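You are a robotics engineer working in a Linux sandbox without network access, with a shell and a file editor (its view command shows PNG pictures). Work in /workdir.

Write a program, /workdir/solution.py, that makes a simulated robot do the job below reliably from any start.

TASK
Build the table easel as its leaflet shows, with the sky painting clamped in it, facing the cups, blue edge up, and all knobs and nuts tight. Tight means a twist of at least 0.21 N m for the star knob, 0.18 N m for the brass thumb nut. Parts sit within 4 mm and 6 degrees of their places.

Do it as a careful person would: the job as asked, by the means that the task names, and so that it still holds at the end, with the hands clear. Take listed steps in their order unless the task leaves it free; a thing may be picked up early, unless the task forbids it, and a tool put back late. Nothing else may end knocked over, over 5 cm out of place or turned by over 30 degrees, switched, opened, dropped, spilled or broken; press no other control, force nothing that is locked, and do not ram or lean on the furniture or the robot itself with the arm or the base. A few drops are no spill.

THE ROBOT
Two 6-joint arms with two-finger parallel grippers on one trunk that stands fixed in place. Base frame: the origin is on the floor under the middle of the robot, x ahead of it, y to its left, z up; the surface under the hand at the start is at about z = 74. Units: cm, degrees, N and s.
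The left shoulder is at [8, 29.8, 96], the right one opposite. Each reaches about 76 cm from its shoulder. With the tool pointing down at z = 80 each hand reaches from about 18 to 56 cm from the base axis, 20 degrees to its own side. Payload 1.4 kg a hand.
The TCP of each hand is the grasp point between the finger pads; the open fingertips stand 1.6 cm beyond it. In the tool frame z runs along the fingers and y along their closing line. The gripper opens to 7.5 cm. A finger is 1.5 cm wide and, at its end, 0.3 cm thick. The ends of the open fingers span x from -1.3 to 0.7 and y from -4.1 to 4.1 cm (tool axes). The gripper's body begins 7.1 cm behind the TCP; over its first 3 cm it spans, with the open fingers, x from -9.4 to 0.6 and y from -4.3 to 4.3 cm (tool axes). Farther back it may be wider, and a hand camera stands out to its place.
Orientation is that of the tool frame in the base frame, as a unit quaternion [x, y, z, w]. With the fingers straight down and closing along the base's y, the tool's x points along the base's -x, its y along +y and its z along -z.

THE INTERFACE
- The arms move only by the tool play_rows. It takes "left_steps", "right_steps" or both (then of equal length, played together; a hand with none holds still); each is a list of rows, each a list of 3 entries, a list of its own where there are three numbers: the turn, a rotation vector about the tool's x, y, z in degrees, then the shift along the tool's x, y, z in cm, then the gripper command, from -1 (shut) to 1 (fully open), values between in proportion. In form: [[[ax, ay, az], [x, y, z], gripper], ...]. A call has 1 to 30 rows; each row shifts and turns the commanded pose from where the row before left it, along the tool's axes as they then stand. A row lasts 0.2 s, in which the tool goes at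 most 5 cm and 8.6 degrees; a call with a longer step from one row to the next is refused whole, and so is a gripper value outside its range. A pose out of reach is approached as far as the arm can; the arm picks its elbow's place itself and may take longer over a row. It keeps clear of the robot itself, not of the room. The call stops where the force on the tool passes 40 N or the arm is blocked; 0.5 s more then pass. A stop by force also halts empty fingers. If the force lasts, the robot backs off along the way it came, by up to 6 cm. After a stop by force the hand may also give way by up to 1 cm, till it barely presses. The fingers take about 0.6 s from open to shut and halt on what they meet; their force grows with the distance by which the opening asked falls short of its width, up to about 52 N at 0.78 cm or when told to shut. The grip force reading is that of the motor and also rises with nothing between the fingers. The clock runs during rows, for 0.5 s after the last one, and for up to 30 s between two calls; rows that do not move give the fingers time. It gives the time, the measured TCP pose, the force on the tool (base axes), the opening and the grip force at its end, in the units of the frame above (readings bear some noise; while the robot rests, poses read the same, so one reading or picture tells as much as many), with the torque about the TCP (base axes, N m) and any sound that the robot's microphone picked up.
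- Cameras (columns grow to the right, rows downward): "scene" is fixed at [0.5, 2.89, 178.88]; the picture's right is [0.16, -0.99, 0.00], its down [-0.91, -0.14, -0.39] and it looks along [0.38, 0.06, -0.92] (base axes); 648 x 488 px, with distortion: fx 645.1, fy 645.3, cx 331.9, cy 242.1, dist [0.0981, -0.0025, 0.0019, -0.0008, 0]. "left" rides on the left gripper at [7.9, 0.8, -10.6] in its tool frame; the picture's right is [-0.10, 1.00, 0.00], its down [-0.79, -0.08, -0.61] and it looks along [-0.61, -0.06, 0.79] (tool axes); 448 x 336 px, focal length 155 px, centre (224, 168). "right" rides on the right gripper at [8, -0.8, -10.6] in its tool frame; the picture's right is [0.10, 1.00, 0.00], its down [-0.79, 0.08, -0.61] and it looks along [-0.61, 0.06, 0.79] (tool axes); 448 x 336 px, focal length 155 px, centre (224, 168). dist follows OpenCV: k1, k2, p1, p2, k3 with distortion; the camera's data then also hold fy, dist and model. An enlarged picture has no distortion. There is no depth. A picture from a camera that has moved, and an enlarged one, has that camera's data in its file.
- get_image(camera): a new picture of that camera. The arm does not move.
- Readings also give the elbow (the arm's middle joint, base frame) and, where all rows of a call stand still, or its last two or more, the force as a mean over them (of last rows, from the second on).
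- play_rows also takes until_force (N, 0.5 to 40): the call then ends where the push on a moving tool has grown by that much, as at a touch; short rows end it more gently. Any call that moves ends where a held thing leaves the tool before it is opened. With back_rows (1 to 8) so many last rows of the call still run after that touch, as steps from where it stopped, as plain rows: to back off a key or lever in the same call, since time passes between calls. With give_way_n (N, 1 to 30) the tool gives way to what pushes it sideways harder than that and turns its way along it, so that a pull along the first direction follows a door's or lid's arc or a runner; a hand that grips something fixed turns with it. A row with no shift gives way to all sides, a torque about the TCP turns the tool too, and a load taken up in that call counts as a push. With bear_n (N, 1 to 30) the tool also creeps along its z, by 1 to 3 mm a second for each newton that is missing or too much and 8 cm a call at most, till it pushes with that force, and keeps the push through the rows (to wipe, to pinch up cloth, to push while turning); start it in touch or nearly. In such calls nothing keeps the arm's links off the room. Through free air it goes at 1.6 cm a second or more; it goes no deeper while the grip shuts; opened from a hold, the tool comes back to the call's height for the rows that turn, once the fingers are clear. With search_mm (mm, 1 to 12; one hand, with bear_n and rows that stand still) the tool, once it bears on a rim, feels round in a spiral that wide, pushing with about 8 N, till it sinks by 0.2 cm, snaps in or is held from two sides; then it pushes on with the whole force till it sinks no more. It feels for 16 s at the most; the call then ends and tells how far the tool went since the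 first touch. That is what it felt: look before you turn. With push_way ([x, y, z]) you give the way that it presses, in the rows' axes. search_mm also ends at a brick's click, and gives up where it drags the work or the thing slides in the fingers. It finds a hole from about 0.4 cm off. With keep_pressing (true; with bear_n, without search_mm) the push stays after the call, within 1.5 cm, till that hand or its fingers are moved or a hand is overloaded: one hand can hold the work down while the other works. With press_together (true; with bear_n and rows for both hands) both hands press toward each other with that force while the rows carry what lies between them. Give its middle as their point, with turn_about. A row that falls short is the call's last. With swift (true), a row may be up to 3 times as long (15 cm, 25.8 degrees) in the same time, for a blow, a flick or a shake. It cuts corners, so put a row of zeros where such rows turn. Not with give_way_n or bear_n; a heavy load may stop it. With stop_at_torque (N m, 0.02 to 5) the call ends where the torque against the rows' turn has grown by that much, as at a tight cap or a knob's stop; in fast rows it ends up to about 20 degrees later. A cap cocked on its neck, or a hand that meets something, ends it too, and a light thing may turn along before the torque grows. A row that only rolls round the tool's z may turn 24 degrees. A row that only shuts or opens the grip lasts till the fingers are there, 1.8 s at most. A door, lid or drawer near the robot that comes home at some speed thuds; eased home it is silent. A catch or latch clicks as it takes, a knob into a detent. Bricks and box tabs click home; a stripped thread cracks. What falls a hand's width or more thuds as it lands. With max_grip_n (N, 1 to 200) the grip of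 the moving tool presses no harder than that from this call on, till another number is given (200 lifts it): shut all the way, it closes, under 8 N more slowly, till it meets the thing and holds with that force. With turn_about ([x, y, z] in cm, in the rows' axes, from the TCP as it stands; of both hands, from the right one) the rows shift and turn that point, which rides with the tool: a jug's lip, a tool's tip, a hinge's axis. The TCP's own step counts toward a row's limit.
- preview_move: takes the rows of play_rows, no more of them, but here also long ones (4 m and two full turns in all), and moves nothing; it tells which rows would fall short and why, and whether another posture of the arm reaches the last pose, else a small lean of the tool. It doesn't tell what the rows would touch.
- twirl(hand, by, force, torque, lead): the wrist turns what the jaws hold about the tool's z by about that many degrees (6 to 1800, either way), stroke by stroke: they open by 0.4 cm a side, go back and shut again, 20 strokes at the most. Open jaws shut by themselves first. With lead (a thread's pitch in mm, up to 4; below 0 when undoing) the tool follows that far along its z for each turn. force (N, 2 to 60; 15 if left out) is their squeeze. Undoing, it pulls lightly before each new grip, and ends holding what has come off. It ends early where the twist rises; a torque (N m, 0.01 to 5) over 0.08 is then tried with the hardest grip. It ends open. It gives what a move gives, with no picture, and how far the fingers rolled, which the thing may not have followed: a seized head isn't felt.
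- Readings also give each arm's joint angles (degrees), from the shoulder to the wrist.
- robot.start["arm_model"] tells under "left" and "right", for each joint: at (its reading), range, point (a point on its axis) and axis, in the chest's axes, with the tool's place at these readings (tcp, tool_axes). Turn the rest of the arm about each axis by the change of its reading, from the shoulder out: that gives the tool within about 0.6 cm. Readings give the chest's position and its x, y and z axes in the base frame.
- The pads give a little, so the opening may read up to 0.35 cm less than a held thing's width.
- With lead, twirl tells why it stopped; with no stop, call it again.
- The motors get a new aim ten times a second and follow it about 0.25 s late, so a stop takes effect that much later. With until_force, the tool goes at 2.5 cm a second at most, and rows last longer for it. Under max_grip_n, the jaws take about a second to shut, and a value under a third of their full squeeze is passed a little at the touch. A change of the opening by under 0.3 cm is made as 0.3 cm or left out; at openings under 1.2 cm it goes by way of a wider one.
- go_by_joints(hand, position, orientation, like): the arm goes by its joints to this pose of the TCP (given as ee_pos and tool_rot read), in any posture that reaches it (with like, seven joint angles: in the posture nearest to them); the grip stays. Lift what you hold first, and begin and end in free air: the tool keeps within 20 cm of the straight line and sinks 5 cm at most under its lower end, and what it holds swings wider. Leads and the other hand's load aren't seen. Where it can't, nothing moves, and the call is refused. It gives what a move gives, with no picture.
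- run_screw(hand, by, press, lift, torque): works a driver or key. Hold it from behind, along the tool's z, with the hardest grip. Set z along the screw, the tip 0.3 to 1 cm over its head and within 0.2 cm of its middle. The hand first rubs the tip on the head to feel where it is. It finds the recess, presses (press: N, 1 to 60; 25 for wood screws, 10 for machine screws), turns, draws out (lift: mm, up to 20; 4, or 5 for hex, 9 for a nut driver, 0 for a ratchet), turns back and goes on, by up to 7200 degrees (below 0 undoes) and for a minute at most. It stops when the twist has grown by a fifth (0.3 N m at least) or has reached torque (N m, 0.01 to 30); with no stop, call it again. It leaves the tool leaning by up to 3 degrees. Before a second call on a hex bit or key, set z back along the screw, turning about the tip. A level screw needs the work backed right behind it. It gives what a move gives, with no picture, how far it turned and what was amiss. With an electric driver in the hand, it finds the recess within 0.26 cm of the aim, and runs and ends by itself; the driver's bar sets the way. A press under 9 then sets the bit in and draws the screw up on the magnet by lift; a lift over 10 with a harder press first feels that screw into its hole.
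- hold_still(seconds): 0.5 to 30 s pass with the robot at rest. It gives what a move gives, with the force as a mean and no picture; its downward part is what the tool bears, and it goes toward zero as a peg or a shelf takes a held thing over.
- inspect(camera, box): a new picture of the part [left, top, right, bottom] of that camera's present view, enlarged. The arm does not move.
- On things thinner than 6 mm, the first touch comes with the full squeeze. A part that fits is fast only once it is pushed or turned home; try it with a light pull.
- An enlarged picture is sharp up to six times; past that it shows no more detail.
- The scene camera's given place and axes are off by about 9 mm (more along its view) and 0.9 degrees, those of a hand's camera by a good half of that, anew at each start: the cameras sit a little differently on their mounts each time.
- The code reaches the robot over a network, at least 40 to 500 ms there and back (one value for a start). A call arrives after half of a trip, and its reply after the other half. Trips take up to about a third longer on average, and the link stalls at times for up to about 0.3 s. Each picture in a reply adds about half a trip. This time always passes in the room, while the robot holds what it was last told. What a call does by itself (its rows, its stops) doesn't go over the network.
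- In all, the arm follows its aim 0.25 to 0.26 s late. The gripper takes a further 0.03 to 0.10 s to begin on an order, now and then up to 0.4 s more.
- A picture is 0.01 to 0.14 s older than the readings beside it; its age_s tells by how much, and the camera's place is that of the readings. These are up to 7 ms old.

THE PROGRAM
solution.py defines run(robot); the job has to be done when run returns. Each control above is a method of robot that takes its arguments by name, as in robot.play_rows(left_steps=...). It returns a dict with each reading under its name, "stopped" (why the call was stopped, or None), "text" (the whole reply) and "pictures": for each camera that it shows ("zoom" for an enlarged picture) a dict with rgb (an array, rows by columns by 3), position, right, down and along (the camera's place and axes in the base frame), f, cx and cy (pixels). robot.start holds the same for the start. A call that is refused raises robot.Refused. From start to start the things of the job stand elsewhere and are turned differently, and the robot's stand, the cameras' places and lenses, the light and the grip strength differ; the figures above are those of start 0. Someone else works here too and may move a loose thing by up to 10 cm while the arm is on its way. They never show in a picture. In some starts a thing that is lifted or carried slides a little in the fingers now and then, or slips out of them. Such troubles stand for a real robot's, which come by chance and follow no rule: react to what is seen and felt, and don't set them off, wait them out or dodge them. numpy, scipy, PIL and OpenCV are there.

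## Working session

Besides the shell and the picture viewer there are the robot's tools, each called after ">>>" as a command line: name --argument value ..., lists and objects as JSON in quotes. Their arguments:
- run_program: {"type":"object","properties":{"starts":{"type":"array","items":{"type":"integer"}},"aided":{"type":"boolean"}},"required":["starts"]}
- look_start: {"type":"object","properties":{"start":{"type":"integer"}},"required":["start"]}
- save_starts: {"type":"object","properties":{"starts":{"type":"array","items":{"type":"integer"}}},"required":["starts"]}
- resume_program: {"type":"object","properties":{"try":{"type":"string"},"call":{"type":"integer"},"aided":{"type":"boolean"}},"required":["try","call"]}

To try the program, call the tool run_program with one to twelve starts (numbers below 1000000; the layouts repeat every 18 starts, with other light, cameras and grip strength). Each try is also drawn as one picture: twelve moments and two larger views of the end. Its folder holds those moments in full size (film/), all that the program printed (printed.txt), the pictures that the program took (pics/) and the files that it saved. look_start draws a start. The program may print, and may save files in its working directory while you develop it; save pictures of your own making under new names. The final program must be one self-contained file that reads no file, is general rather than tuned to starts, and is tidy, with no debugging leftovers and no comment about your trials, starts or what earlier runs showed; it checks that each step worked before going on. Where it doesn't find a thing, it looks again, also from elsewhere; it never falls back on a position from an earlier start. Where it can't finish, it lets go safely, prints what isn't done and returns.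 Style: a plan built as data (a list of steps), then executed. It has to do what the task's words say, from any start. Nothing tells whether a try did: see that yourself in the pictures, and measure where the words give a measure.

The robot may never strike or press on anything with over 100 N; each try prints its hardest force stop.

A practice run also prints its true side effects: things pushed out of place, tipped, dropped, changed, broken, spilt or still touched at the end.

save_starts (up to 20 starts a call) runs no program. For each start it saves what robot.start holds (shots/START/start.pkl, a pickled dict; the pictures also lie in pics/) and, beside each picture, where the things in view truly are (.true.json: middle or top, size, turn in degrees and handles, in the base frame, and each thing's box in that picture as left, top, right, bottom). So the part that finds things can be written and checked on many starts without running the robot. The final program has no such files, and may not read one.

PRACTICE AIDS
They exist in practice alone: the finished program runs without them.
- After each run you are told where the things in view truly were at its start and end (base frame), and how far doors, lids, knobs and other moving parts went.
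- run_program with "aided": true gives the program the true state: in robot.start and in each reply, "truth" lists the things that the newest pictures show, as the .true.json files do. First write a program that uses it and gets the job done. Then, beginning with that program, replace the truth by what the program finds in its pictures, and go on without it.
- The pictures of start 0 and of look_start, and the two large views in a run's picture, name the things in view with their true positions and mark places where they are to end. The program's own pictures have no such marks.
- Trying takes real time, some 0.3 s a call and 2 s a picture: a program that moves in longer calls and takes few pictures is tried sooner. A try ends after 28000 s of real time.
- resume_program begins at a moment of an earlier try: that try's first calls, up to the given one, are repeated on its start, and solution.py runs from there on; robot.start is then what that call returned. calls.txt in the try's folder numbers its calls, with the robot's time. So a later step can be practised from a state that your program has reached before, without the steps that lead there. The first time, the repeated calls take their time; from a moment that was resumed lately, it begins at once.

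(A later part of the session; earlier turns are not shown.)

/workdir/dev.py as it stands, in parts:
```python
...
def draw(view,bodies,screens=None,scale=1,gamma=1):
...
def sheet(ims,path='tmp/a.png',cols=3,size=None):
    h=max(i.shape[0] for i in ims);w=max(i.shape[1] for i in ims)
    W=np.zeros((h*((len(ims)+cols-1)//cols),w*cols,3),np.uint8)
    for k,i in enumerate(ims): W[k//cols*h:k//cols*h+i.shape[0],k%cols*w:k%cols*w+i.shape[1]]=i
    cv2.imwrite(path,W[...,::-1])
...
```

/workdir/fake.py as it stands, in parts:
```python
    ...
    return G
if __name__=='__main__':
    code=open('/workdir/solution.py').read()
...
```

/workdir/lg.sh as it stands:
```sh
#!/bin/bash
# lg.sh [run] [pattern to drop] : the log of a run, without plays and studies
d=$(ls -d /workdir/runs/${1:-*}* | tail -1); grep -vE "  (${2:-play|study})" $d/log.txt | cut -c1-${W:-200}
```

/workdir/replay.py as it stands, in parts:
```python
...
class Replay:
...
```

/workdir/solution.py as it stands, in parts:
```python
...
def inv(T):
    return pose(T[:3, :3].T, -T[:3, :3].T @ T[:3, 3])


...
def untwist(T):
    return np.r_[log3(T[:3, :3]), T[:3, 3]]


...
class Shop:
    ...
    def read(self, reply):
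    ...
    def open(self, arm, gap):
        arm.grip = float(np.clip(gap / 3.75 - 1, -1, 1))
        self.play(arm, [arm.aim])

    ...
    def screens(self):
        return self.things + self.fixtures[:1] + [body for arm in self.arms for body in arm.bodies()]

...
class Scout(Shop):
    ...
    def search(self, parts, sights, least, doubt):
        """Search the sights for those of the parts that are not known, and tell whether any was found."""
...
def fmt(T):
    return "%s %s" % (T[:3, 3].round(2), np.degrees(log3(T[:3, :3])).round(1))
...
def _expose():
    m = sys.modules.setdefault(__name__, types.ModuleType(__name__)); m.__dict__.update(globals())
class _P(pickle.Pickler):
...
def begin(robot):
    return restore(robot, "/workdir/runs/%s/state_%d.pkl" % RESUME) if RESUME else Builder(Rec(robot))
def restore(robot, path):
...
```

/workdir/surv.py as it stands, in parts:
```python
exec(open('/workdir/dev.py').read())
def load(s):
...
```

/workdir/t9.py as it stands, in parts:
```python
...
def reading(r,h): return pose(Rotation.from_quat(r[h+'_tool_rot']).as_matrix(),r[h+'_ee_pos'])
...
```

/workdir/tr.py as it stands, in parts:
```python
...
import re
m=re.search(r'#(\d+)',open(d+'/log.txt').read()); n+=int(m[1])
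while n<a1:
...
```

View /workdir/tmp/a.png

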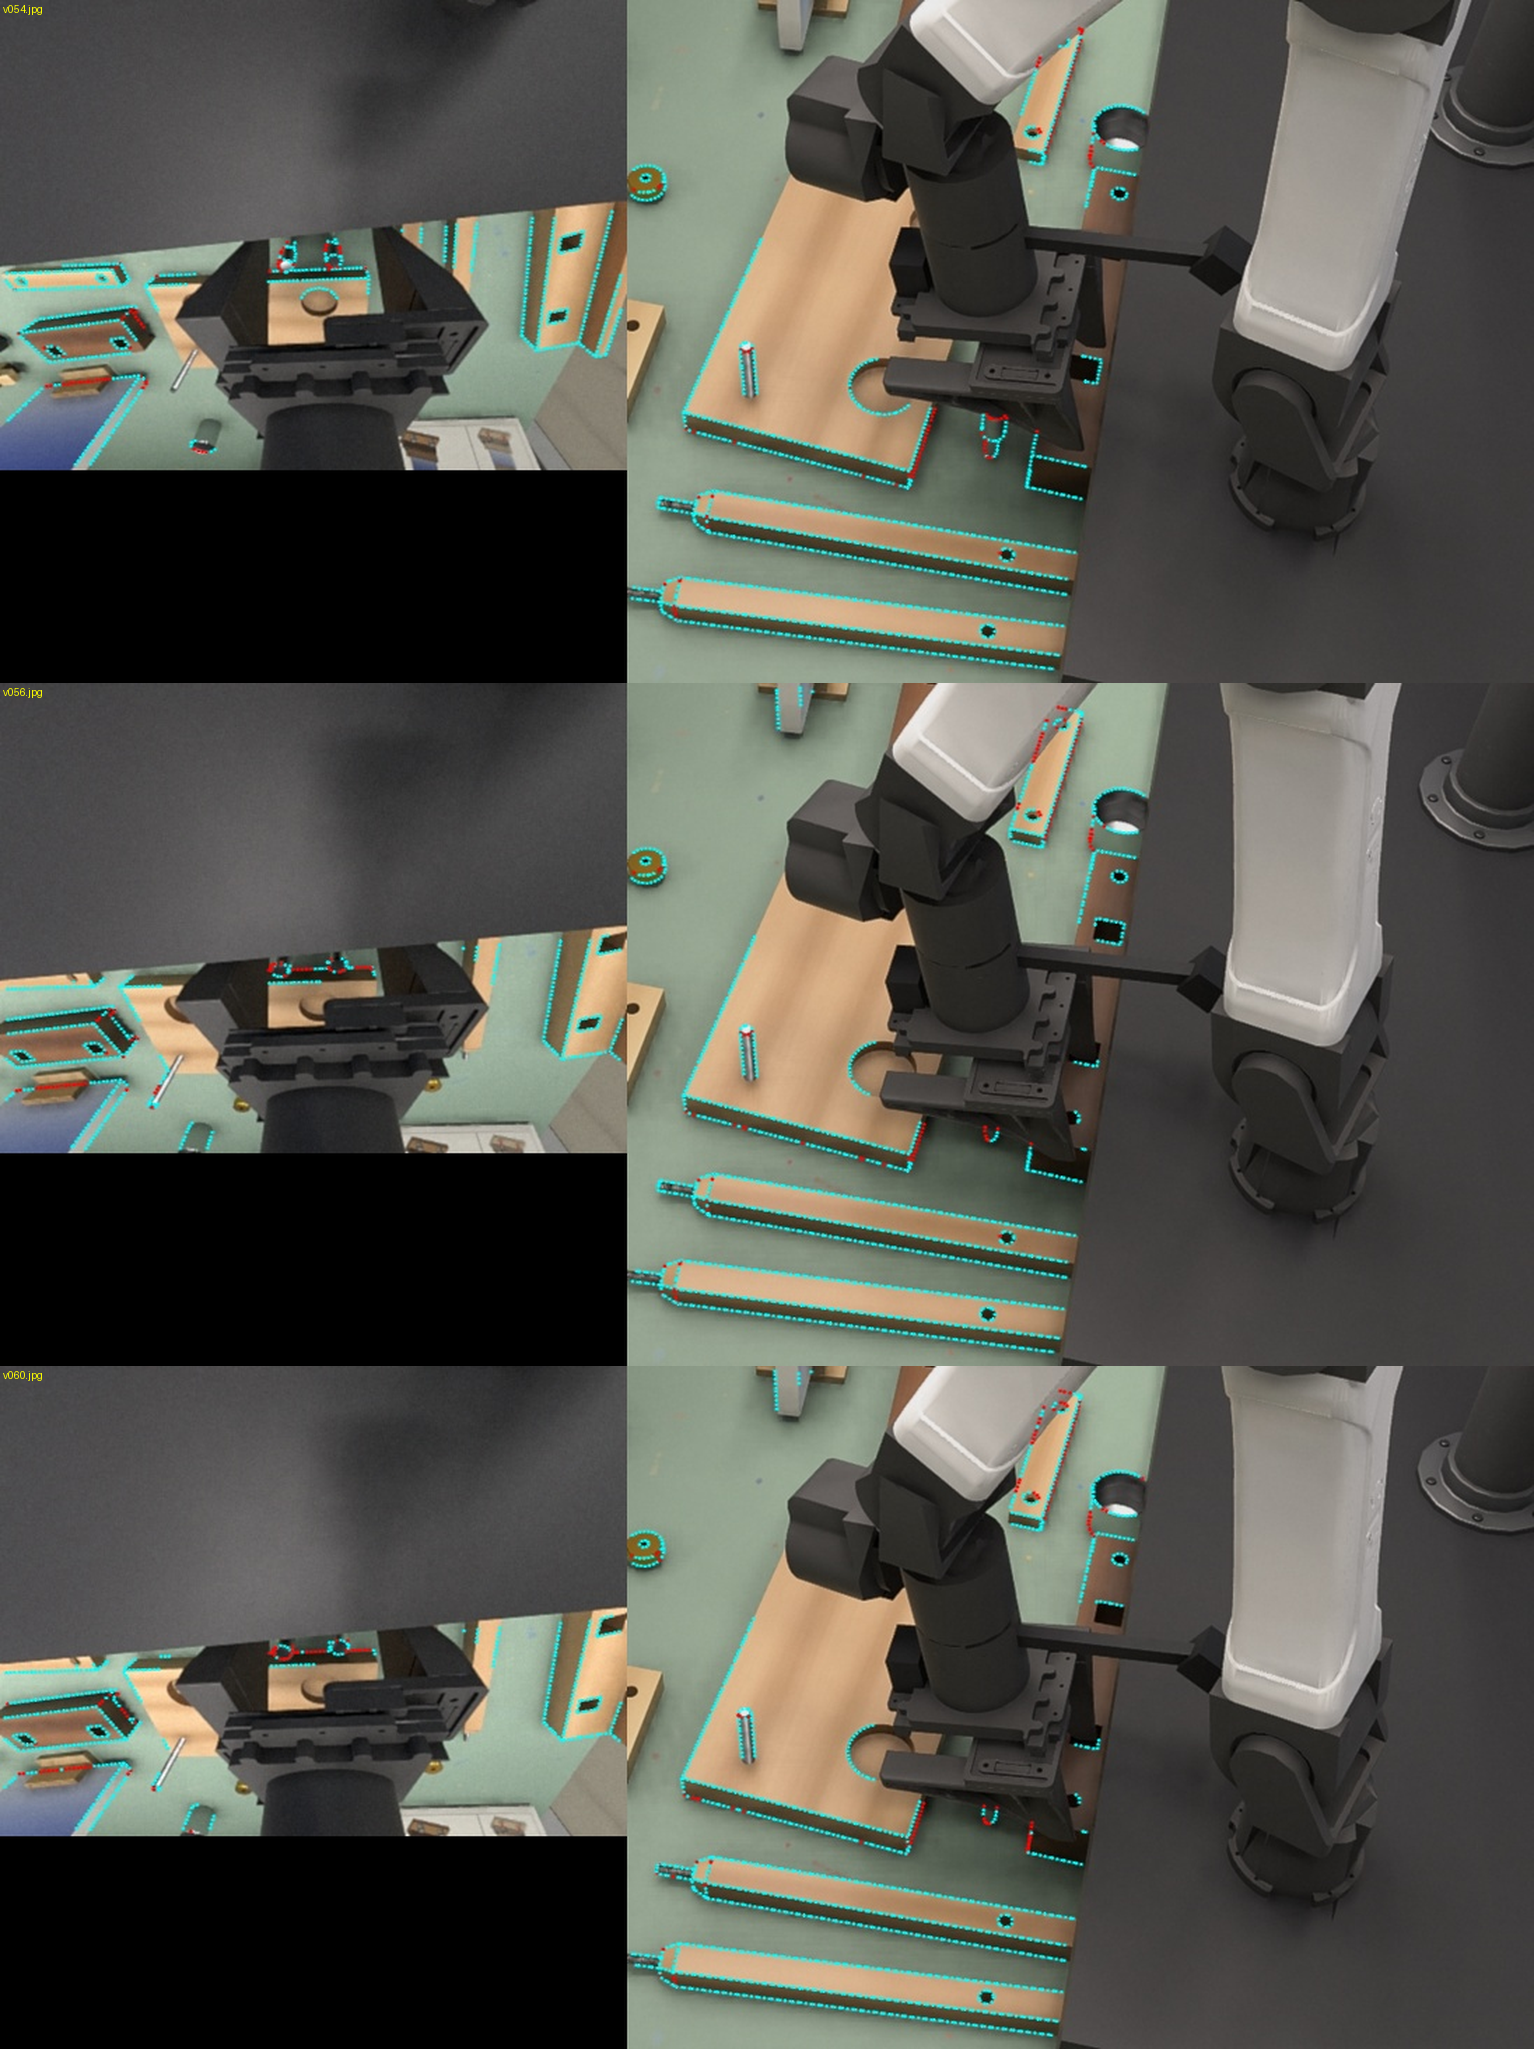

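```bash
cd /workdir; ls bak; grep -n "fingers" bak/*/h_shop.py bak/*/i_scout.py | cut -c1-220 | head -20; cat exp_fing.py | head -30; cat replay.py dev.py | head -80; grep -ln "fingers\|FINGERS" t*.py e*.py
```

```text
k_work_old.py
src_0752
src_0830
src_0835
src_0930
src_1110
bak/src_0835/h_shop.py:103:        """The load has left the fingers: it is taken to lie below them till it is found."""
bak/src_0930/h_shop.py:103:        """The load has left the fingers: it is taken to lie below them till it is found."""
bak/src_1110/h_shop.py:109:        """The load has left the fingers: it is taken to lie below them till it is found."""
import pickle
def quat(T): return Rotation.from_matrix(T[:3,:3]).as_quat().tolist()
def run(robot):
    log=[]
    for h in SIDE:
        T=tool_at((26,22*SIDE[h],92),pitch=-8)
        robot.go_by_joints(hand=h,position=T[:3,3].tolist(),orientation=quat(T))
    for g in (1,0,-0.8):
        r=robot.play_rows(left_steps=[[[0,0,0],[0,0,0],g]],right_steps=[[[0,0,0],[0,0,0],g]])
        r=robot.hold_still(seconds=0.5)
        for h in SIDE:
            log.append((h,{k:v for k,v in r.items() if k!='pictures'},robot.inspect(camera=h,box=[104,125,344,305])['pictures']['zoom']))
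    pickle.dump(log,open('log.pkl','wb'))
"""python -i replay.py RUNDIR [script]: runs the try's own solution.py (or the given one) against the logged replies"""
import sys,os,pickle,cv2
class End(BaseException): pass
class Replay:
    Refused=type('Refused',(Exception,),{})
    def __init__(s,d,stop=10**9):
        s.f=open(d+'/replies.pkl','rb'); s.n=-1; s.stop=stop; s.start=s.next('start')
    def next(s,name):
        s.n+=1
        if s.n>s.stop: raise End()
        try: n,k,r=pickle.load(s.f)
        except EOFError: raise End()
        if n!=name: print('diverged at',s.n,n,name); raise End()
        for p in r['pictures'].values(): p['rgb']=cv2.imdecode(p['rgb'],1)
        return r
    def __getattr__(s,name): return lambda **k: s.next(name)
def replay(d,stop=10**9,src=None):
    d=os.path.abspath(d); code=open(src or d+'/solution.py').read(); os.makedirs('/workdir/tmp/replay',exist_ok=True); os.chdir('/workdir/tmp/replay')
    G={}; exec(compile(code,'solution.py','exec'),G); G['Rec'].save=lambda *a:None; G['checkpoint']=lambda *a:None
    init=G['Shop'].__init__
    def spy(self,robot): G['W']=self; init(self,robot)
    G['Shop'].__init__=spy
    shoot=G['Shop'].shoot; G['SHOTS']=[]
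    def keep(self,*a,**k): G['W']=self; v=shoot(self,*a,**k); G['SHOTS']=G['SHOTS'][-5:]+[v]; return v
    G['Shop'].shoot=keep
    try: G['run'](Replay(d,stop))
    except End: pass
    os.chdir('/workdir'); return G
import pickle,glob,json,sys,time
for f in sorted(glob.glob('/workdir/src/[a-y]_*.py')): exec(compile(open(f).read(),f,'exec'))
np.set_printoptions(precision=2,suppress=True,linewidth=170)
def draw(view,bodies,screens=None,scale=1,gamma=1):
    im=cv2.resize((255*(view.rgb/255)**gamma).astype(np.uint8),None,fx=scale,fy=scale,interpolation=cv2.INTER_CUBIC)
    for b in bodies:
        P,D=view.visible(b,screens if screens is not None else bodies,spacing=3.0/min(scale,1.5))
        if len(P)==0: continue
        U,N,_,Q=view.normals(b.T,P,D); o,w=view.edges_near(U,N,2)
        for u,oo,ww in zip(U,o,w):
            p=((u+.5)*scale-.5)*16
            cv2.circle(im,(int(p[0]),int(p[1])),14,(0,255,255) if ww>0 and abs(oo)<1 else (255,0,0),-1,cv2.LINE_AA,4)
    return im
def sheet(ims,path='tmp/a.png',cols=3,size=None):
    h=max(i.shape[0] for i in ims);w=max(i.shape[1] for i in ims)
    W=np.zeros((h*((len(ims)+cols-1)//cols),w*cols,3),np.uint8)
    for k,i in enumerate(ims): W[k//cols*h:k//cols*h+i.shape[0],k%cols*w:k%cols*w+i.shape[1]]=i
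    cv2.imwrite(path,W[...,::-1])
def shift_search(view,bodies,screens,R=60,step=1):
    US=[];NS=[]
    for b in bodies:
        P,D=view.visible(b,screens,spacing=6)
        if len(P): U,N,_,Q=view.normals(b.T,P,D); US.append(U);NS.append(N)
    if not US: return None,0
    U=np.vstack(US);N=np.vstack(NS)
    k=np.random.default_rng(0).permutation(len(U))[:200];U=U[k];N=N[k]
    g=np.stack(np.meshgrid(np.arange(-R,R+1,step),np.arange(-R,R+1,step)),-1).reshape(-1,2)
    S=view.response(U[:,None]+g[None],N); S=(S/(S+5)).mean(0)
    d=g[S.argmax()]; c=U.mean(0)
    a,b=unit(view.rays(c+d)),unit(view.rays(c))
    T=view.camera.T.copy(); T[:3,:3]=exp3(np.cross(a,b))@T[:3,:3]; view.camera.place(T)
    return d,S.max()
NAMES={'easel base':'base','foot beam':'beam','star knob':'knob','easel upright':'upright','ledge peg':'peg','canvas ledge':'ledge','sky painting':'painting','top clamp':'clamp','head rail':'rail','brass thumb nut':'nut','dipper cup':'cup'}
def truth_pose(t):
    T=on_table(t['centre'][0],t['centre'][1],t['yaw'])
    if t['name']=='easel upright': T=T@shift(0,-13.1,.9)@turn(X,-90)
    if t['name']=='sky painting': T=T@shift(z=.8)
    return T
def start_truth(s):
    T={}
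    for c in ['scene','left','right']:
        for t in json.load(open(f'/workdir/shots/{s%18}/pics/000_{c}.true.json'))['things']: T[(t['name'],tuple(t['centre']))]=t
    return [Body(NAMES[t['name']],SHAPES[NAMES[t['name']]],truth_pose(t)) for t in T.values()]
def read_pose(r,h): return pose(Rotation.from_quat(r[h+'_tool_rot']).as_matrix(),r[h+'_ee_pos'])
def plot(xs,ys,xr=None,yr=None,size=(220,220),title='',colors=None,line=False):
    xs,ys=np.asarray(xs,float),np.asarray(ys,float); xr=xr or (xs.min(),xs.max()); yr=yr or (ys.min(),ys.max())
    im=np.full((size[1],size[0],3),255,np.uint8); f=lambda x,y:(int((x-xr[0])/(xr[1]-xr[0]+1e-9)*(size[0]-1)),int((yr[1]-y)/(yr[1]-yr[0]+1e-9)*(size[1]-1)))
    cv2.line(im,f(xr[0],0),f(xr[1],0),(180,180,180)); cv2.line(im,f(0,yr[0]),f(0,yr[1]),(180,180,180)); cv2.rectangle(im,(0,0),(size[0]-1,size[1]-1),(0,0,0))
    for i,(x,y) in enumerate(zip(xs,ys)):
        cv2.circle(im,f(x,y),2,colors[i] if colors is not None else (0,0,200),-1)
        if line and i: cv2.line(im,f(xs[i-1],ys[i-1]),f(x,y),(0,0,200))
    cv2.putText(im,'%s x%.3g..%.3g y%.3g..%.3g'%((title,)+tuple(xr)+tuple(yr)),(3,12),0,0.36,(0,0,0)); return im
t10.py
t14.py
e3.py
exp1.py
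exp3.py
```

```bash
cd /workdir; cat t14.py | head -30; cat > t29.py <<'E'
import sys
sys.argv=sys.argv
from replay import *
import numpy as np
def rp(d,stop,src=None):
    d=os.path.abspath(d); code=open(src or d+'/solution.py').read(); os.makedirs('/workdir/tmp/replay',exist_ok=True); os.chdir('/workdir/tmp/replay')
    G={'__name__':'sol'}; exec(compile(code,'solution.py','exec'),G); G['Rec'].save=lambda *a:None; G['checkpoint']=lambda *a:True
    shoot=G['Shop'].shoot; G['SHOTS']=[]
    def keep(self,*a,**k): G['W']=self; v=shoot(self,*a,**k); G['SHOTS']=G['SHOTS'][-5:]+[v]; return v
    G['Shop'].shoot=keep
    return G
import pickle,builtins
def load(G,d,k,robot):
    builtins._G=G
    class U(pickle.Unpickler):
        def persistent_load(self,k): return robot if k=='robot' else G['SHAPES'][k]
    return U(open('%s/state_%d.pkl'%(d,k),'rb')).load()
def resume(run,k,stop,src=None,patch=None):
    """replay run from step k till call stop"""
    d='/workdir/runs/'+run; G=rp(d,stop,src); R=Replay(d,10**9)
    import re; n0=int(re.search(r'#(\d+)',open(d+'/log.txt').read())[1]); R.n=n0
    c,w=load(G,d,k,R)
    while R.n<c: pickle.load(R.f); R.n+=1
    R.stop=stop; G['_C'][0]=c; G['W']=w
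    if patch: patch(G)
    try:
        for step in G['PLAN'][k:]: G['attempt'](w,step)
    except End: pass
    os.chdir('/workdir'); return G
if __name__=='__main__':
    exec(open('/workdir/dev.py').read())
    ims=[]
    for run,stop in (('034_start54',35),('034_start56',34),('034_start62',34),('034_start63',34)):
        G=resume(run,1,stop); w=G['W']
        for v in G['SHOTS'][-2:]:
            arm=w.arms[0] if w.arms[0].reading[1,3]<45 else w.arms[1]
            im=draw(v,arm.fingers,w.screens(),2 if v.size[0]<500 else 1.4)
            ims.append(im)
        print(run,[ (a.side,fmt(inv(a.mount)@a.camera.local)) if 0 else untwist(inv(a.mount)@a.camera.local) for a in w.arms])
    sheet(ims[:2]+ims[2:8:2]+ims[3:4],cols=2)
E
python t29.py
```

```text
exec(open('dev.py').read())
ims=[]
for s in (7,16,0,5):
    st=pickle.load(open(f'shots/{s}/start.pkl','rb')); p=st['pictures']['scene']
    v=View(p,Body('camera',None,picture_pose(p)))
    B=[b for b in start_truth(s) if b.kind in('base','beam','upright','ledge','clamp','rail')]
    shift_search(v,B,B,R=22); fit([v],B,{v.camera:play(1,1)},B)
    im=cv2.resize((255*(v.rgb/255)**.6).astype(np.uint8),None,fx=1.5,fy=1.5)
    for h in SIDE:
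        F=links(h,inverse(h,read_pose(st,h)))
        for sh,T in list(zip(LIMBS,F))+[(HAND_SHAPE,F[6]),(lens_shape(h),F[6])]:
            for *_,c in sh.solids:
                U=(v.pixels(apply(T,c))+.5)*1.5-.5
                cv2.polylines(im,[cv2.convexHull(U.astype(np.int32))],True,(255,0,0),1)
    ims.append(im)
sheet(ims,cols=2)
print([len(s.cloud(d)) for s,d in ((FINGERS[1],.8),(HAND_SHAPE,1.2),(lens_shape('left'),1.2),(LIMBS[1],3),(LIMBS[2],3),(LIMBS[3],2))])
034_start54 [array([ 0.  , -0.  ,  0.  , -0.11, -0.05, -0.19]), array([ 0.  ,  0.  ,  0.  , -0.26,  0.42, -0.03])]
034_start56 [array([-0.  , -0.  ,  0.  , -0.06, -0.  , -0.42]), array([ 0.  ,  0.  ,  0.  , -0.05, -0.11,  0.  ])]
034_start62 [array([-0.  , -0.  ,  0.  ,  0.  , -0.42,  0.29]), array([ 0.  ,  0.  ,  0.  , -0.34, -0.04, -0.37])]
034_start63 [array([ 0.  ,  0.  , -0.  ,  0.21, -0.49, -0.08]), array([ 0.  ,  0.  ,  0.  , -0.02,  0.24,  0.06])]
```

View /workdir/tmp/a.png

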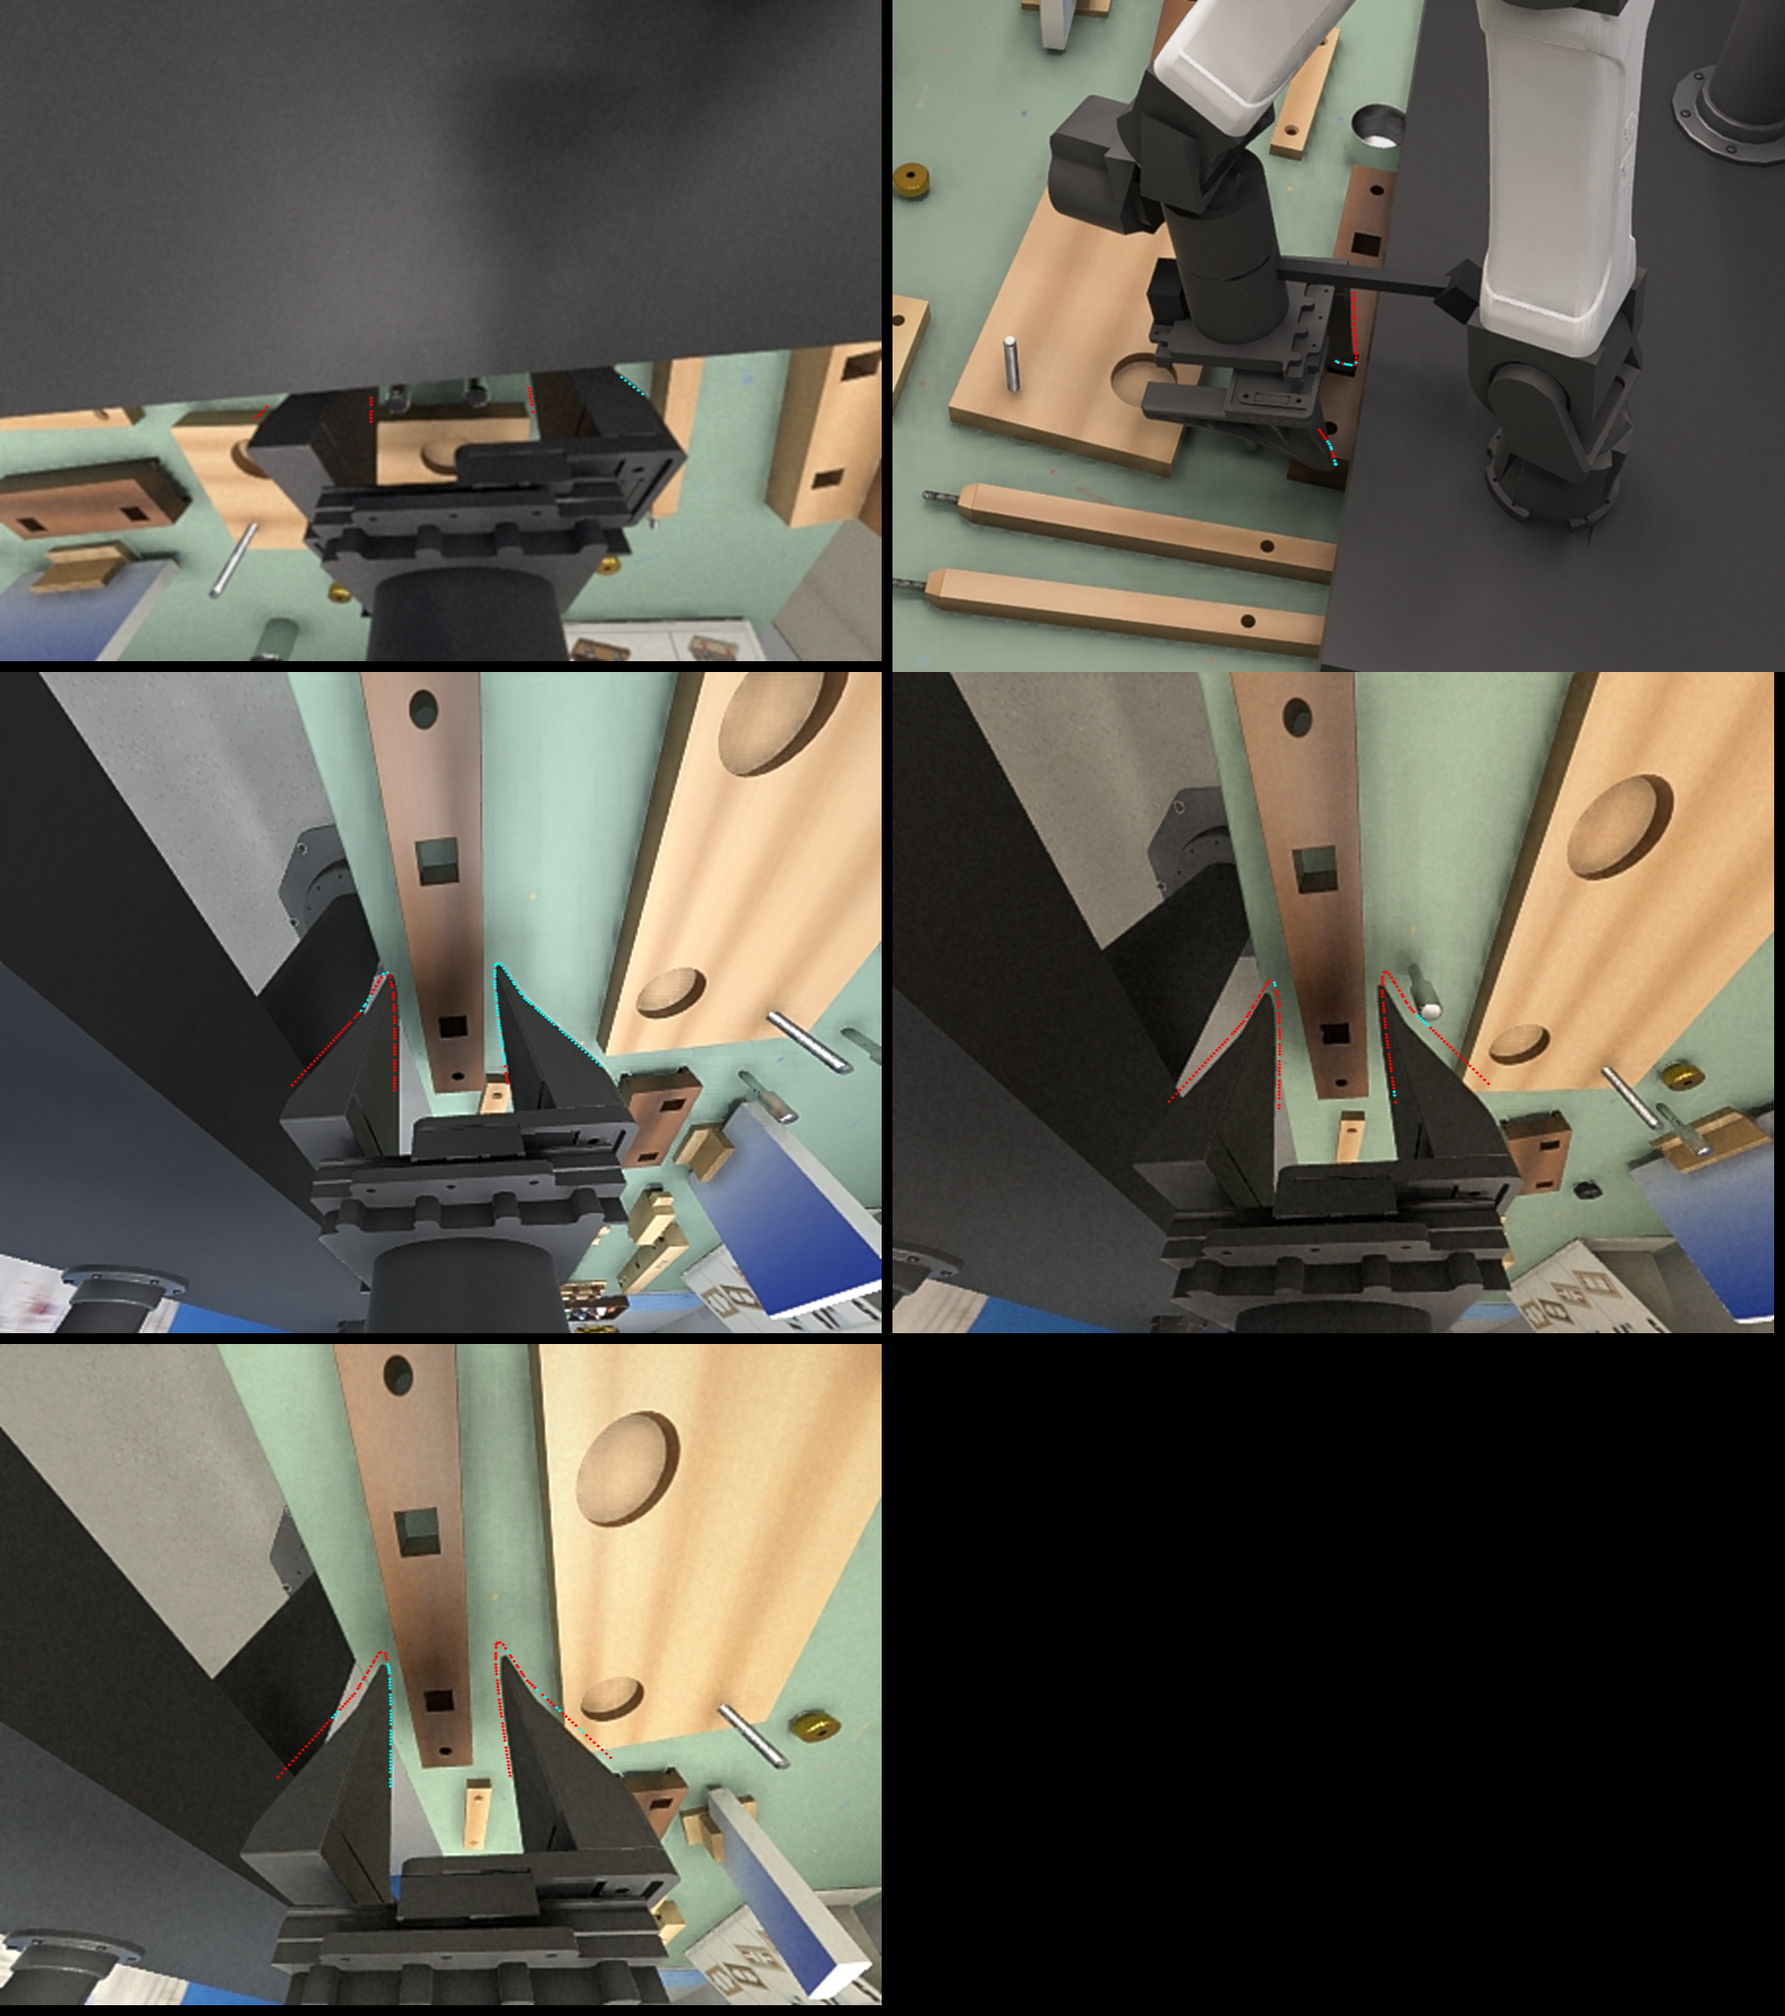

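```bash
cd /workdir; grep -n "fingers" exp1.py exp3.py e3.py t10.py bak/k_work_old.py | cut -c1-260; grep -n "def study" -A8 bak/src_0752/h_shop.py | cut -c1-200; grep -ln "fingers" runs/*/solution.py | head -50; grep -n "\.fingers" runs/02[0-9]*/solution.py | cut -c1-200 | awk -F: '{print $1 $3}' | sort | uniq | head -30
```

```text
exp1.py:8:        w.study([View(robot.start["pictures"][arm.side], arm.camera)], arm.fingers)
exp3.py:8:        w.study([View(robot.start["pictures"][arm.side], arm.camera)], arm.fingers)
e3.py:5:        fingers = np.vstack([FINGER_CLOUDS[way] + (0, way * gap / 2, 0) for way in (-1, 1)])
e3.py:6:        return np.vstack([fingers, self.hand_cloud]), np.r_[0.06 * (1.55 - fingers[:, 2]), np.full(len(self.hand_cloud), 0.5)]
bak/k_work_old.py:161:            raise Trouble("the fingers did not close on the %s" % part.kind)
163:    def study(self, views, targets=None):
164-        """Bring the model into line with these pictures. Returns the supports of the things in view."""
165-        arms = [arm for arm in self.arms if any(view.camera is arm.camera for view in views)]
166-        screens = self.screens()
167-        if targets is None:
168-            targets = [thing for thing in self.things if any(len(view.visible(thing, screens)[0]) >= 8 for view in views)]
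169-        for attempt in range(2):
170-            nodes = {node for body in targets + [view.camera for view in views] for node in body.chain()}
171-            bodies = [key for key in self.doubt.spans if key in nodes]
runs/006_start12/solution.py
runs/006_start3/solution.py
runs/006_start9/solution.py
runs/007_start7/solution.py
runs/008_start13/solution.py
runs/008_start16/solution.py
runs/008_start7/solution.py
runs/009_start13/solution.py
runs/009_start2/solution.py
runs/009_start4/solution.py
runs/009_start5/solution.py
runs/009_start6/solution.py
runs/009_start8/solution.py
runs/010_start3/solution.py
runs/011_start12/solution.py
runs/012_start12/solution.py
runs/013_start12/solution.py
runs/014_start30/solution.py
runs/015_start30/solution.py
runs/016_start12/solution.py
runs/017_start12/solution.py
runs/018_start12/solution.py
runs/019_start12/solution.py
runs/020_start12/solution.py
runs/021_start12/solution.py
runs/022_start12/solution.py
runs/023_start12/solution.py
runs/024_start12/solution.py
runs/025_start12/solution.py
runs/026_start12/solution.py
runs/027_start12/solution.py
runs/028_start12/solution.py
runs/029_start12/solution.py
runs/030_start12/solution.py
runs/031_start36/solution.py
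runs/031_start37/solution.py
runs/031_start38/solution.py
runs/031_start39/solution.py
runs/031_start40/solution.py
runs/031_start41/solution.py
runs/031_start42/solution.py
runs/031_start43/solution.py
runs/031_start44/solution.py
runs/031_start45/solution.py
runs/031_start46/solution.py
runs/031_start47/solution.py
runs/032_start48/solution.py
runs/032_start49/solution.py
runs/032_start50/solution.py
runs/032_start51/solution.py
runs/020_start12/solution.py        for way, finger in zip((-1, 1), self.fingers)
runs/020_start12/solution.py        return self.fingers + self.hand + self.limbs
runs/020_start12/solution.py        self.fingers = [Body("robot", FINGERS[way], np.eye(4), self.tool) for way in (-1, 1)]
runs/020_start12/solution.py        w.study([View(robot.start["pictures"][arm.side], arm.camera)], arm.fingers)
runs/021_start12/solution.py        for way, finger in zip((-1, 1), self.fingers)
runs/021_start12/solution.py        return self.fingers + self.hand + self.limbs
runs/021_start12/solution.py        self.fingers = [Body("robot", FINGERS[way], np.eye(4), self.tool) for way in (-1, 1)]
runs/021_start12/solution.py        w.study([View(robot.start["pictures"][arm.side], arm.camera)], arm.fingers)
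runs/022_start12/solution.py        for way, finger in zip((-1, 1), self.fingers)
runs/022_start12/solution.py        return self.fingers + self.hand + self.limbs
runs/022_start12/solution.py        self.fingers = [Body("robot", FINGERS[way], np.eye(4), self.tool) for way in (-1, 1)]
runs/022_start12/solution.py        w.study([View(robot.start["pictures"][arm.side], arm.camera)], arm.fingers)
runs/023_start12/solution.py        for way, finger in zip((-1, 1), self.fingers)
runs/023_start12/solution.py        return self.fingers + self.hand + self.limbs
runs/023_start12/solution.py        self.fingers = [Body("robot", FINGERS[way], np.eye(4), self.tool) for way in (-1, 1)]
runs/023_start12/solution.py        w.study([View(robot.start["pictures"][arm.side], arm.camera)], arm.fingers)
runs/024_start12/solution.py        for way, finger in zip((-1, 1), self.fingers)
runs/024_start12/solution.py        return self.fingers + self.hand + self.limbs
runs/024_start12/solution.py        self.fingers = [Body("robot", FINGERS[way], np.eye(4), self.tool) for way in (-1, 1)]
runs/024_start12/solution.py        w.study([View(robot.start["pictures"][arm.side], arm.camera)], arm.fingers)
runs/025_start12/solution.py        for way, finger in zip((-1, 1), self.fingers)
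runs/025_start12/solution.py        return self.fingers + self.hand + self.limbs
runs/025_start12/solution.py        self.fingers = [Body("robot", FINGERS[way], np.eye(4), self.tool) for way in (-1, 1)]
runs/025_start12/solution.py        w.study([View(robot.start["pictures"][arm.side], arm.camera)], arm.fingers)
runs/026_start12/solution.py        for way, finger in zip((-1, 1), self.fingers)
runs/026_start12/solution.py        return self.fingers + self.hand + self.limbs
runs/026_start12/solution.py        self.fingers = [Body("robot", FINGERS[way], np.eye(4), self.tool) for way in (-1, 1)]
runs/026_start12/solution.py        w.study([View(robot.start["pictures"][arm.side], arm.camera)], arm.fingers)
runs/027_start12/solution.py        for way, finger in zip((-1, 1), self.fingers)
runs/027_start12/solution.py        return self.fingers + self.hand + self.limbs
```

```bash
cd /workdir; W=210 ./lg.sh 034_start56 | awk '/STEP 10/{p=1} p' | head -70; grep -n "STEP" runs/034_start56/log.txt | cut -c1-80
```

```text
1435 #754 STEP 10 mount right peg cpu 153 real 1894
1435 #754 choose peg 4.1 right 0
1462 #765 align [-0.13  0.12  0.15] [-0.3  0.  -0.4]
1477 #773 lifted [-0.02 -0.   -0.01] [-0.1  0.7 -0. ]
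1488 #778 seen 4.15 [0.55 0.18 4.15] [-0.5 -1.7  0.6] [37.67 21.51 74.  ] [  0.    0.  -50.5]
1496 #783 seen 3.74 [-0.06 -0.07  3.74] [ 0.1  0.  -0.1] [37.68 21.51 74.  ] [  0.    0.  -50.5]
1496 #783 align [ 0.02 -0.08  0.08] [-0.1  0.   0. ]
1505 #789 seen 2.99 [-0.05 -0.21  2.99] [-0.  -0.   0.1] [37.66 21.52 74.  ] [  0.    0.  -50.5]
1505 #789 align [ 0.06 -0.2  -0.01] [ 0.1 -0.  -0.1]
1514 #795 seen 2.82 [0.24 0.16 2.82] [ 0.1 -0.6 -0.1] [37.66 21.51 74.  ] [  0.    0.  -50.5]
1514 #795 align [-0.23  0.15  0.01] [-0.2 -0.6  0. ]
1530 #799 entry [0. 0.] 1.8 2.4386868691374106 [-0.59  0.12  2.44] [0.4 1.4 0.4]
1530 #802 seen 2.55 [-0.68  0.37  2.56] [0.8 1.6 0.6] [37.71 21.49 74.  ] [  0.    0.  -50.5]
1541 #809 seen 2.82 [-0.35 -0.14  2.82] [0.  0.3 0. ] [37.69 21.5  74.  ] [  0.    0.  -50.5]
1541 #809 align [ 0.22 -0.14  0.28] [-0.   0.3 -0. ]
1545 #813 seen 2.99 [0.03 0.22 2.99] [0.1 0.1 0.1] [37.73 21.48 74.  ] [  0.    0.  -50.5]
1545 #813 align [-0.01  0.22 -0.05] [-0.   0.1 -0.1]
1560 #817 entry [0. 0.] 1.8 2.3567936169033334 [-0.48 -0.01  2.36] [0.4 1.1 0.3]
1560 #820 seen 2.56 [-0.5   0.07  2.56] [-0.1  1.1  0.3] [37.86 21.51 74.  ] [  0.    0.  -49.9]
1572 #827 seen 2.93 [-0.27 -0.15  2.93] [-0.   0.2  0.1] [37.85 21.52 74.  ] [  0.    0.  -49.9]
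1572 #827 align [ 0.21 -0.15  0.14] [ 0.1  0.2 -0.1]
1581 #833 seen 3.11 [-0.39 -0.05  3.11] [-0.1  0.2  0.3] [37.84 21.52 74.  ] [  0.    0.  -49.9]
1581 #833 align [ 0.41 -0.04  0.06] [ 0.2  0.2 -0.2]
1596 #837 entry [-0.   -0.11] 1.8 2.256038931359803 [-0.37  0.07  2.26] [0.2 1.2 0.3]
1596 #840 seen 2.57 [-0.34  0.24  2.57] [-0.3  1.   0.3] [38.04 21.58 74.  ] [  0.    0.  -49.1]
1608 #847 seen 2.83 [-0.06 -0.13  2.83] [-0.1  0.2  0. ] [38.03 21.57 74.  ] [  0.    0.  -49.1]
1608 #847 align [-0.02 -0.12  0.13] [0.1 0.2 0.1]
1612 #851 seen 2.88 [-0.06 -0.14  2.88] [-0.2  0.1  0.2] [38.01 21.59 74.  ] [  0.    0.  -49.1]
1612 #851 align [ 0.01 -0.12  0.08] [ 0.2  0.1 -0.1]
1622 #853 entry [0.   0.11] 1.8 1.8247223441616192 [0.01 0.2  1.83] [0.4 0.3 0. ]
1622 #856 seen 1.83 [0.   0.05 1.83] [0.2 0.4 0.1] [38.02 21.62 74.  ] [  0.    0.  -49.1]
1629 #857 down 0.53 [ 0.07 -0.15  0.66] [-0.2 -0.3  0.4]
1629 #860 seen 0.68 [0.09 0.03 0.68] [-0.  -0.3  0.3] [38.06 21.61 74.  ] [  0.    0.  -49.1]
1636 #861 down -0.2 [ 0.    0.08 -0.08] [0.2 0.2 0.5]
1636 #864 seen -0.04 [ 0.05  0.04 -0.04] [0.2 0.2 0.5] [38.06 21.62 74.  ] [  0.    0.  -49.1]
1642 #869 seated right peg [-0.02 -0.01 -0.08] [0. 0. 0.] (np.float64(0.8275862068965517), 87) [([37.6, 21.7, 77.5], -49.0, 0), ([57.5, 7.1, 76.4], 39.0, 0), ([43.2, 19.9, 81.2], 132.0, 91)]
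1642 #869 STEP 11 mount left peg cpu 173 real 2142
1642 #869 choose peg 8.2 left 7
1671 #880 align [-0.09 -0.17 -0.02] [ 0.2 -0.2  0.1]
1689 #889 lifted [-0.07 -0.04  0.06] [-0.4  0.4 -0. ]
1700 #894 seen 4.05 [0.26 0.03 4.05] [0.4 0.3 0.2] [38.   21.66 74.  ] [  0.    0.  -49.1]
1710 #900 seen 2.9 [-0.03  0.11  2.9 ] [0.  0.2 0.1] [37.98 21.65 74.  ] [  0.    0.  -49.1]
1710 #900 align [0.04 0.11 0.02] [-0.1  0.2 -0. ]
1719 #906 seen 2.89 [-0.01  0.09  2.89] [ 0.1  0.1 -0.3] [37.99 21.65 74.  ] [  0.    0.  -49.1]
1719 #906 align [0.05 0.08 0.04] [0.1 0.1 0.3]
1726 #907 entry [0. 0.] 1.8 1.9138263992191584 [-0.    0.08  1.91] [ 0.2 -0.1  0.2]
1726 #910 seen 1.97 [-0.05  0.1   1.97] [0.2 0.  0.2] [37.98 21.66 74.  ] [  0.    0.  -49.1]
1732 #911 down 0.67 [ 0.06 -0.03  0.68] [ 0.1 -0.3  0.2]
1732 #914 seen 0.74 [0.01 0.05 0.74] [ 0.3 -0.1  0.2] [38.   21.69 74.  ] [  0.   0. -49.]
1739 #915 down -0.2 [ 0.07  0.11 -0.03] [ 0.3 -0.5 -0.3]
1739 #918 seen 0.03 [0.01 0.09 0.03] [ 0.1 -0.4 -0.1] [37.98 21.71 74.  ] [  0.    0.  -49.1]
1744 #923 seated left peg [ 0.05  0.04 -0.03] [-1.1  0.3  0. ] (np.float64(0.79375), 160) [([37.6, 21.7, 77.5], -49.0, 0), ([36.5, 27.4, 81.2], -39.0, 91), ([43.2, 19.9, 81.2], 132.0, 91)]
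1744 #923 STEP 12 mount ledge cpu 179 real 2251
1744 #923 choose ledge 2.0 left 2
1769 #931 align [ 0.19 -0.27 -0.17] [-0.1 -0.  -0.2]
1780 #936 lifted [ 0.05 -0.04  0.1 ] [ 0.   0.1 -0.4]
1786 #939 seen 21.57 [-0.56 -0.78 21.57] [ 0.7  1.2 -0.2] [38.01 21.63 74.  ] [  0.    0.  -49.1]
1792 #943 seen 21.63 [-0.35 -0.16 21.63] [ 0.1 -0.1  0.2] [38.04 21.61 74.  ] [  0.    0.  -49.1]
1792 #943 align [ 0.13 -0.08 -0.35] [-0.  -0.1  0. ]
1801 #948 seen 20.7 [-0.11 -0.15 20.7 ] [ 0.2 -0.2  0.2] [38.05 21.6  74.  ] [  0.    0.  -49.1]
1801 #948 align [ 0.06 -0.09 -0.11] [-0.1 -0.2  0.1]
1810 #953 seen 20.58 [ 0.05 -0.18 20.58] [ 0.  0. -0.] [38.05 21.6  74.  ] [  0.    0.  -49.1]
1810 #953 align [ 0.04 -0.08  0.06] [0.1 0.  0.1]
1824 #957 entry [0. 0.] 16.7 16.585918880430413 [ 0.16 -0.04 16.59] [-0.3  0.1  0.1]
1824 #959 seen 16.57 [ 0.03  0.05 16.57] [-0.2 -0.1  0.2] [38.04 21.58 74.  ] [  0.    0.  -49.1]
1828 #960 down 15.27 [ 0.23  0.06 15.14] [-0.1  0.   0.1]
1830 #961 down 13.97 [ 0.26 -0.08 13.83] [-0.3  0.3  0. ]
1832 #962 down 12.67 [ 0.18  0.09 12.6 ] [-0.4  0.4  0. ]
1834 #963 down 11.37 [ 0.26 -0.01 11.23] [-0.5  0.4  0.2]
1834 #965 seen 11.27 [ 0.17  0.04 11.27] [-0.4  0.4  0.2] [38.03 21.58 74.  ] [  0.    0.  -49.1]
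1:   0 #0 STEP 0 survey  cpu 0 real 0
120:  71 #30 STEP 1 mount foot beam cpu 59 real 164
159: 152 #60 STEP 2 mount left knob cpu 62 real 237
216: 240 #118 STEP 3 tighten left knob cpu 68 real 346
331: 450 #216 STEP 4 mount right knob cpu 73 real 592
370: 510 #256 STEP 5 tighten right knob cpu 78 real 662
518: 794 #387 STEP 6 face_easel  cpu 89 real 985
564: 863 #409 STEP 7 lay_ready  cpu 109 real 1084
565: 863 #409 STEP 8 mount right upright cpu 114 real 1089
705:1092 #545 STEP 9 mount left upright cpu 132 real 1381
920:1435 #754 STEP 10 mount right peg cpu 153 real 1894
1034:1642 #869 STEP 11 mount left peg cpu 173 real 2142
1087:1744 #923 STEP 12 mount ledge cpu 179 real 2251
1165:1860 #981 STEP 13 mount painting cpu 187 real 2418
```

```bash
cd /workdir; sed -n '1150,1260p' runs/034_start56/log.txt | cut -c1-230 | head -50
```

```text
1845 #971 seen 5.58 [0.07 0.04 5.58] [-0.4  1.2  0.5] [38.04 21.54 74.  ] [  0.    0.  -49.5]
1848 #972   play l 8  [33.94 29.63 87.13] F [-5.2, 2.6, -0.1] M [0.01, 0.0, -0.03] gap 5.57 
1848 #972 down 4.28 [ 0.12 -0.03  3.76] [-0.6  1.2  0.7]
1850 #973   play l 8  [33.94 29.66 85.84] F [-5.9, 1.9, 0.2] M [0.02, -0.02, -0.07] gap 5.57 
1850 #973 down 2.98 [ 0.11 -0.01  2.44] [-0.9  1.5  0.8]
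1853 #974   play l 8  [34.01 29.61 84.47] F [-4.8, 2.0, 0.3] M [0.05, 0.03, -0.05] gap 5.57 
1853 #974 down 1.68 [ 0.21 -0.03  1.12] [-0.7  1.3  0.5]
1855 #975   play l 8  [34.07 29.65 83.39] F [-4.9, 0.9, -0.6] M [0.08, 0.03, -0.08] gap 5.57 
1855 #975 down 0.38 [0.25 0.03 0.14] [-0.5  0.9  0.3]
1855 #977   study 257 base 0.65/754 beam 0.79/121 ledge 0.83/449 clamp 0.88/234 upright 0.86/155 upright 0.88/152 rail 0.77/128 painting 0.36/11 cup 0.88/24 cup 0.71/24 knob 0.52/56 nut 0.63/99 nut 0.18/88 peg 0.71/14
1855 #977 seen 0.12 [0.01 0.05 0.12] [-0.4  0.9  0.5] [38.2 21.4 74. ] [  0.    0.  -49.8]
1858 #978   play l 1  [34.61 29.4  83.83] F [-1.5, 0.7, -0.5] M [0.03, 0.05, 0.04] gap 6.78 
1860 #979   play l 6  [32.94 31.67 84.25] F [-1.7, -2.6, -0.4] M [0.03, 0.0, 0.02] gap 6.78 
1860 #981   study 258 base 0.71/697 beam 0.75/108 ledge 0.83/470 clamp 0.92/243 upright 0.85/131 upright 0.83/131 rail 0.73/151 painting 0.82/38 cup 0.70/23 cup 0.65/23 knob 0.56/48 knob 0.58/12 nut 0.58/89 nut 0.08/78 peg 0.78/9
1860 #981 seated ledge [-0.03  0.06 -0.04] [ 1.7 -0.5  0.1] (np.float64(0.8297872340425532), 470) [([37.8, 21.6, 77.5], -49.0, 0), ([39.7, 23.2, 83.9], -49.0, 2)]
1860 #981 STEP 13 mount painting cpu 187 real 2418
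1860 #981 choose painting 4.2 left 13
1862 #982   play l 1  [32.8  31.58 84.31] F [0.0, -0.2, 0.4] M [0.07, 0.06, 0.05] gap 5.54 
1868 #983   play l 25  [54.59 -2.06 94.11] F [0.2, 9.2, 26.3] M [2.51, 0.39, -0.17] gap 5.54 heard: thud
1868 #983 TROUBLE mount the left arm was held up on its way
1868 #983 choose painting 4.2 left 13
1869 #984   play l 1  [54.59 -2.15 94.11] F [-1.4, 8.2, 23.9] M [2.13, 0.31, -0.06] gap 5.54 
1870 #985   play l 1  [54.35 -2.49 93.13] F [1.8, 6.7, 22.9] M [0.29, -0.16, 0.36] gap 5.54 
1870 #986   study 259 clamp 0.14/73 painting 0.16/128 cup 0.16/80 cup 0.41/51
1870 #986   study 260 clamp 0.14/73 painting 0.30/128 cup 0.17/80 cup 0.52/50
1870 #986 TROUBLE mount the painting is not where it was
1877 #987   play l 30  [ 10.66  60.31 114.13] F [0.6, 4.6, 1.9] M [-0.1, -0.05, -0.04] gap 5.54 
1878 #988   play l 2  [ 10.71  60.24 114.07] F [0.1, 1.2, -4.4] M [-0.11, 0.01, -0.02] gap 5.54 left hand out of reach, approached as far as the arm can: row 1 (row 1: joint 4 at its end (1 is at the shoulder); short by 2.3 cm and
1878 #988 TROUBLE mount the left arm was held up on its way
1878 #988 choose painting 4.2 left 13
1879 #989   play l 1  [ 10.71  60.24 114.08] F [0.2, 0.4, -4.0] M [-0.09, -0.01, -0.06] gap 5.54 
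1886 #990   play l 30  [55.14  0.55 91.26] F [4.6, 3.0, 9.1] M [0.15, -0.17, 0.21] gap 5.54 
1886 #991   play l 1  [54.88 -0.33 91.11] F [-2.5, 4.6, 6.9] M [0.17, -0.27, 0.26] gap 5.54 
1886 #992   study 261 clamp 0.98/128 painting 0.42/146 cup 0.74/62 cup 0.70/57
1886 #992   study 262 clamp 0.97/128 painting 0.48/143 cup 0.76/63 cup 0.70/57
1886 #992 TROUBLE mount the painting has been shifted
1886 #992 choose painting 4.9 left 13
1888 #993   play l 1  [54.87 -0.35 91.11] F [-2.4, 3.9, 7.6] M [0.12, -0.24, 0.24] gap 5.54 
1889 #994   play l 4  [52.87 -4.08 91.21] F [-0.6, 2.7, 4.5] M [0.03, -0.69, 0.32] gap 5.54 
1889 #995   study 263 clamp 0.16/109 rail 0.56/9 painting 0.21/141 cup 0.57/65 cup 0.68/53
1889 #995   study 264 clamp 0.19/108 rail 0.56/9 painting 0.47/146 cup 0.58/65 cup 0.60/53
1889 #995 TROUBLE mount the painting has been shifted
1889 #995 END cpu 189 real 2465
```

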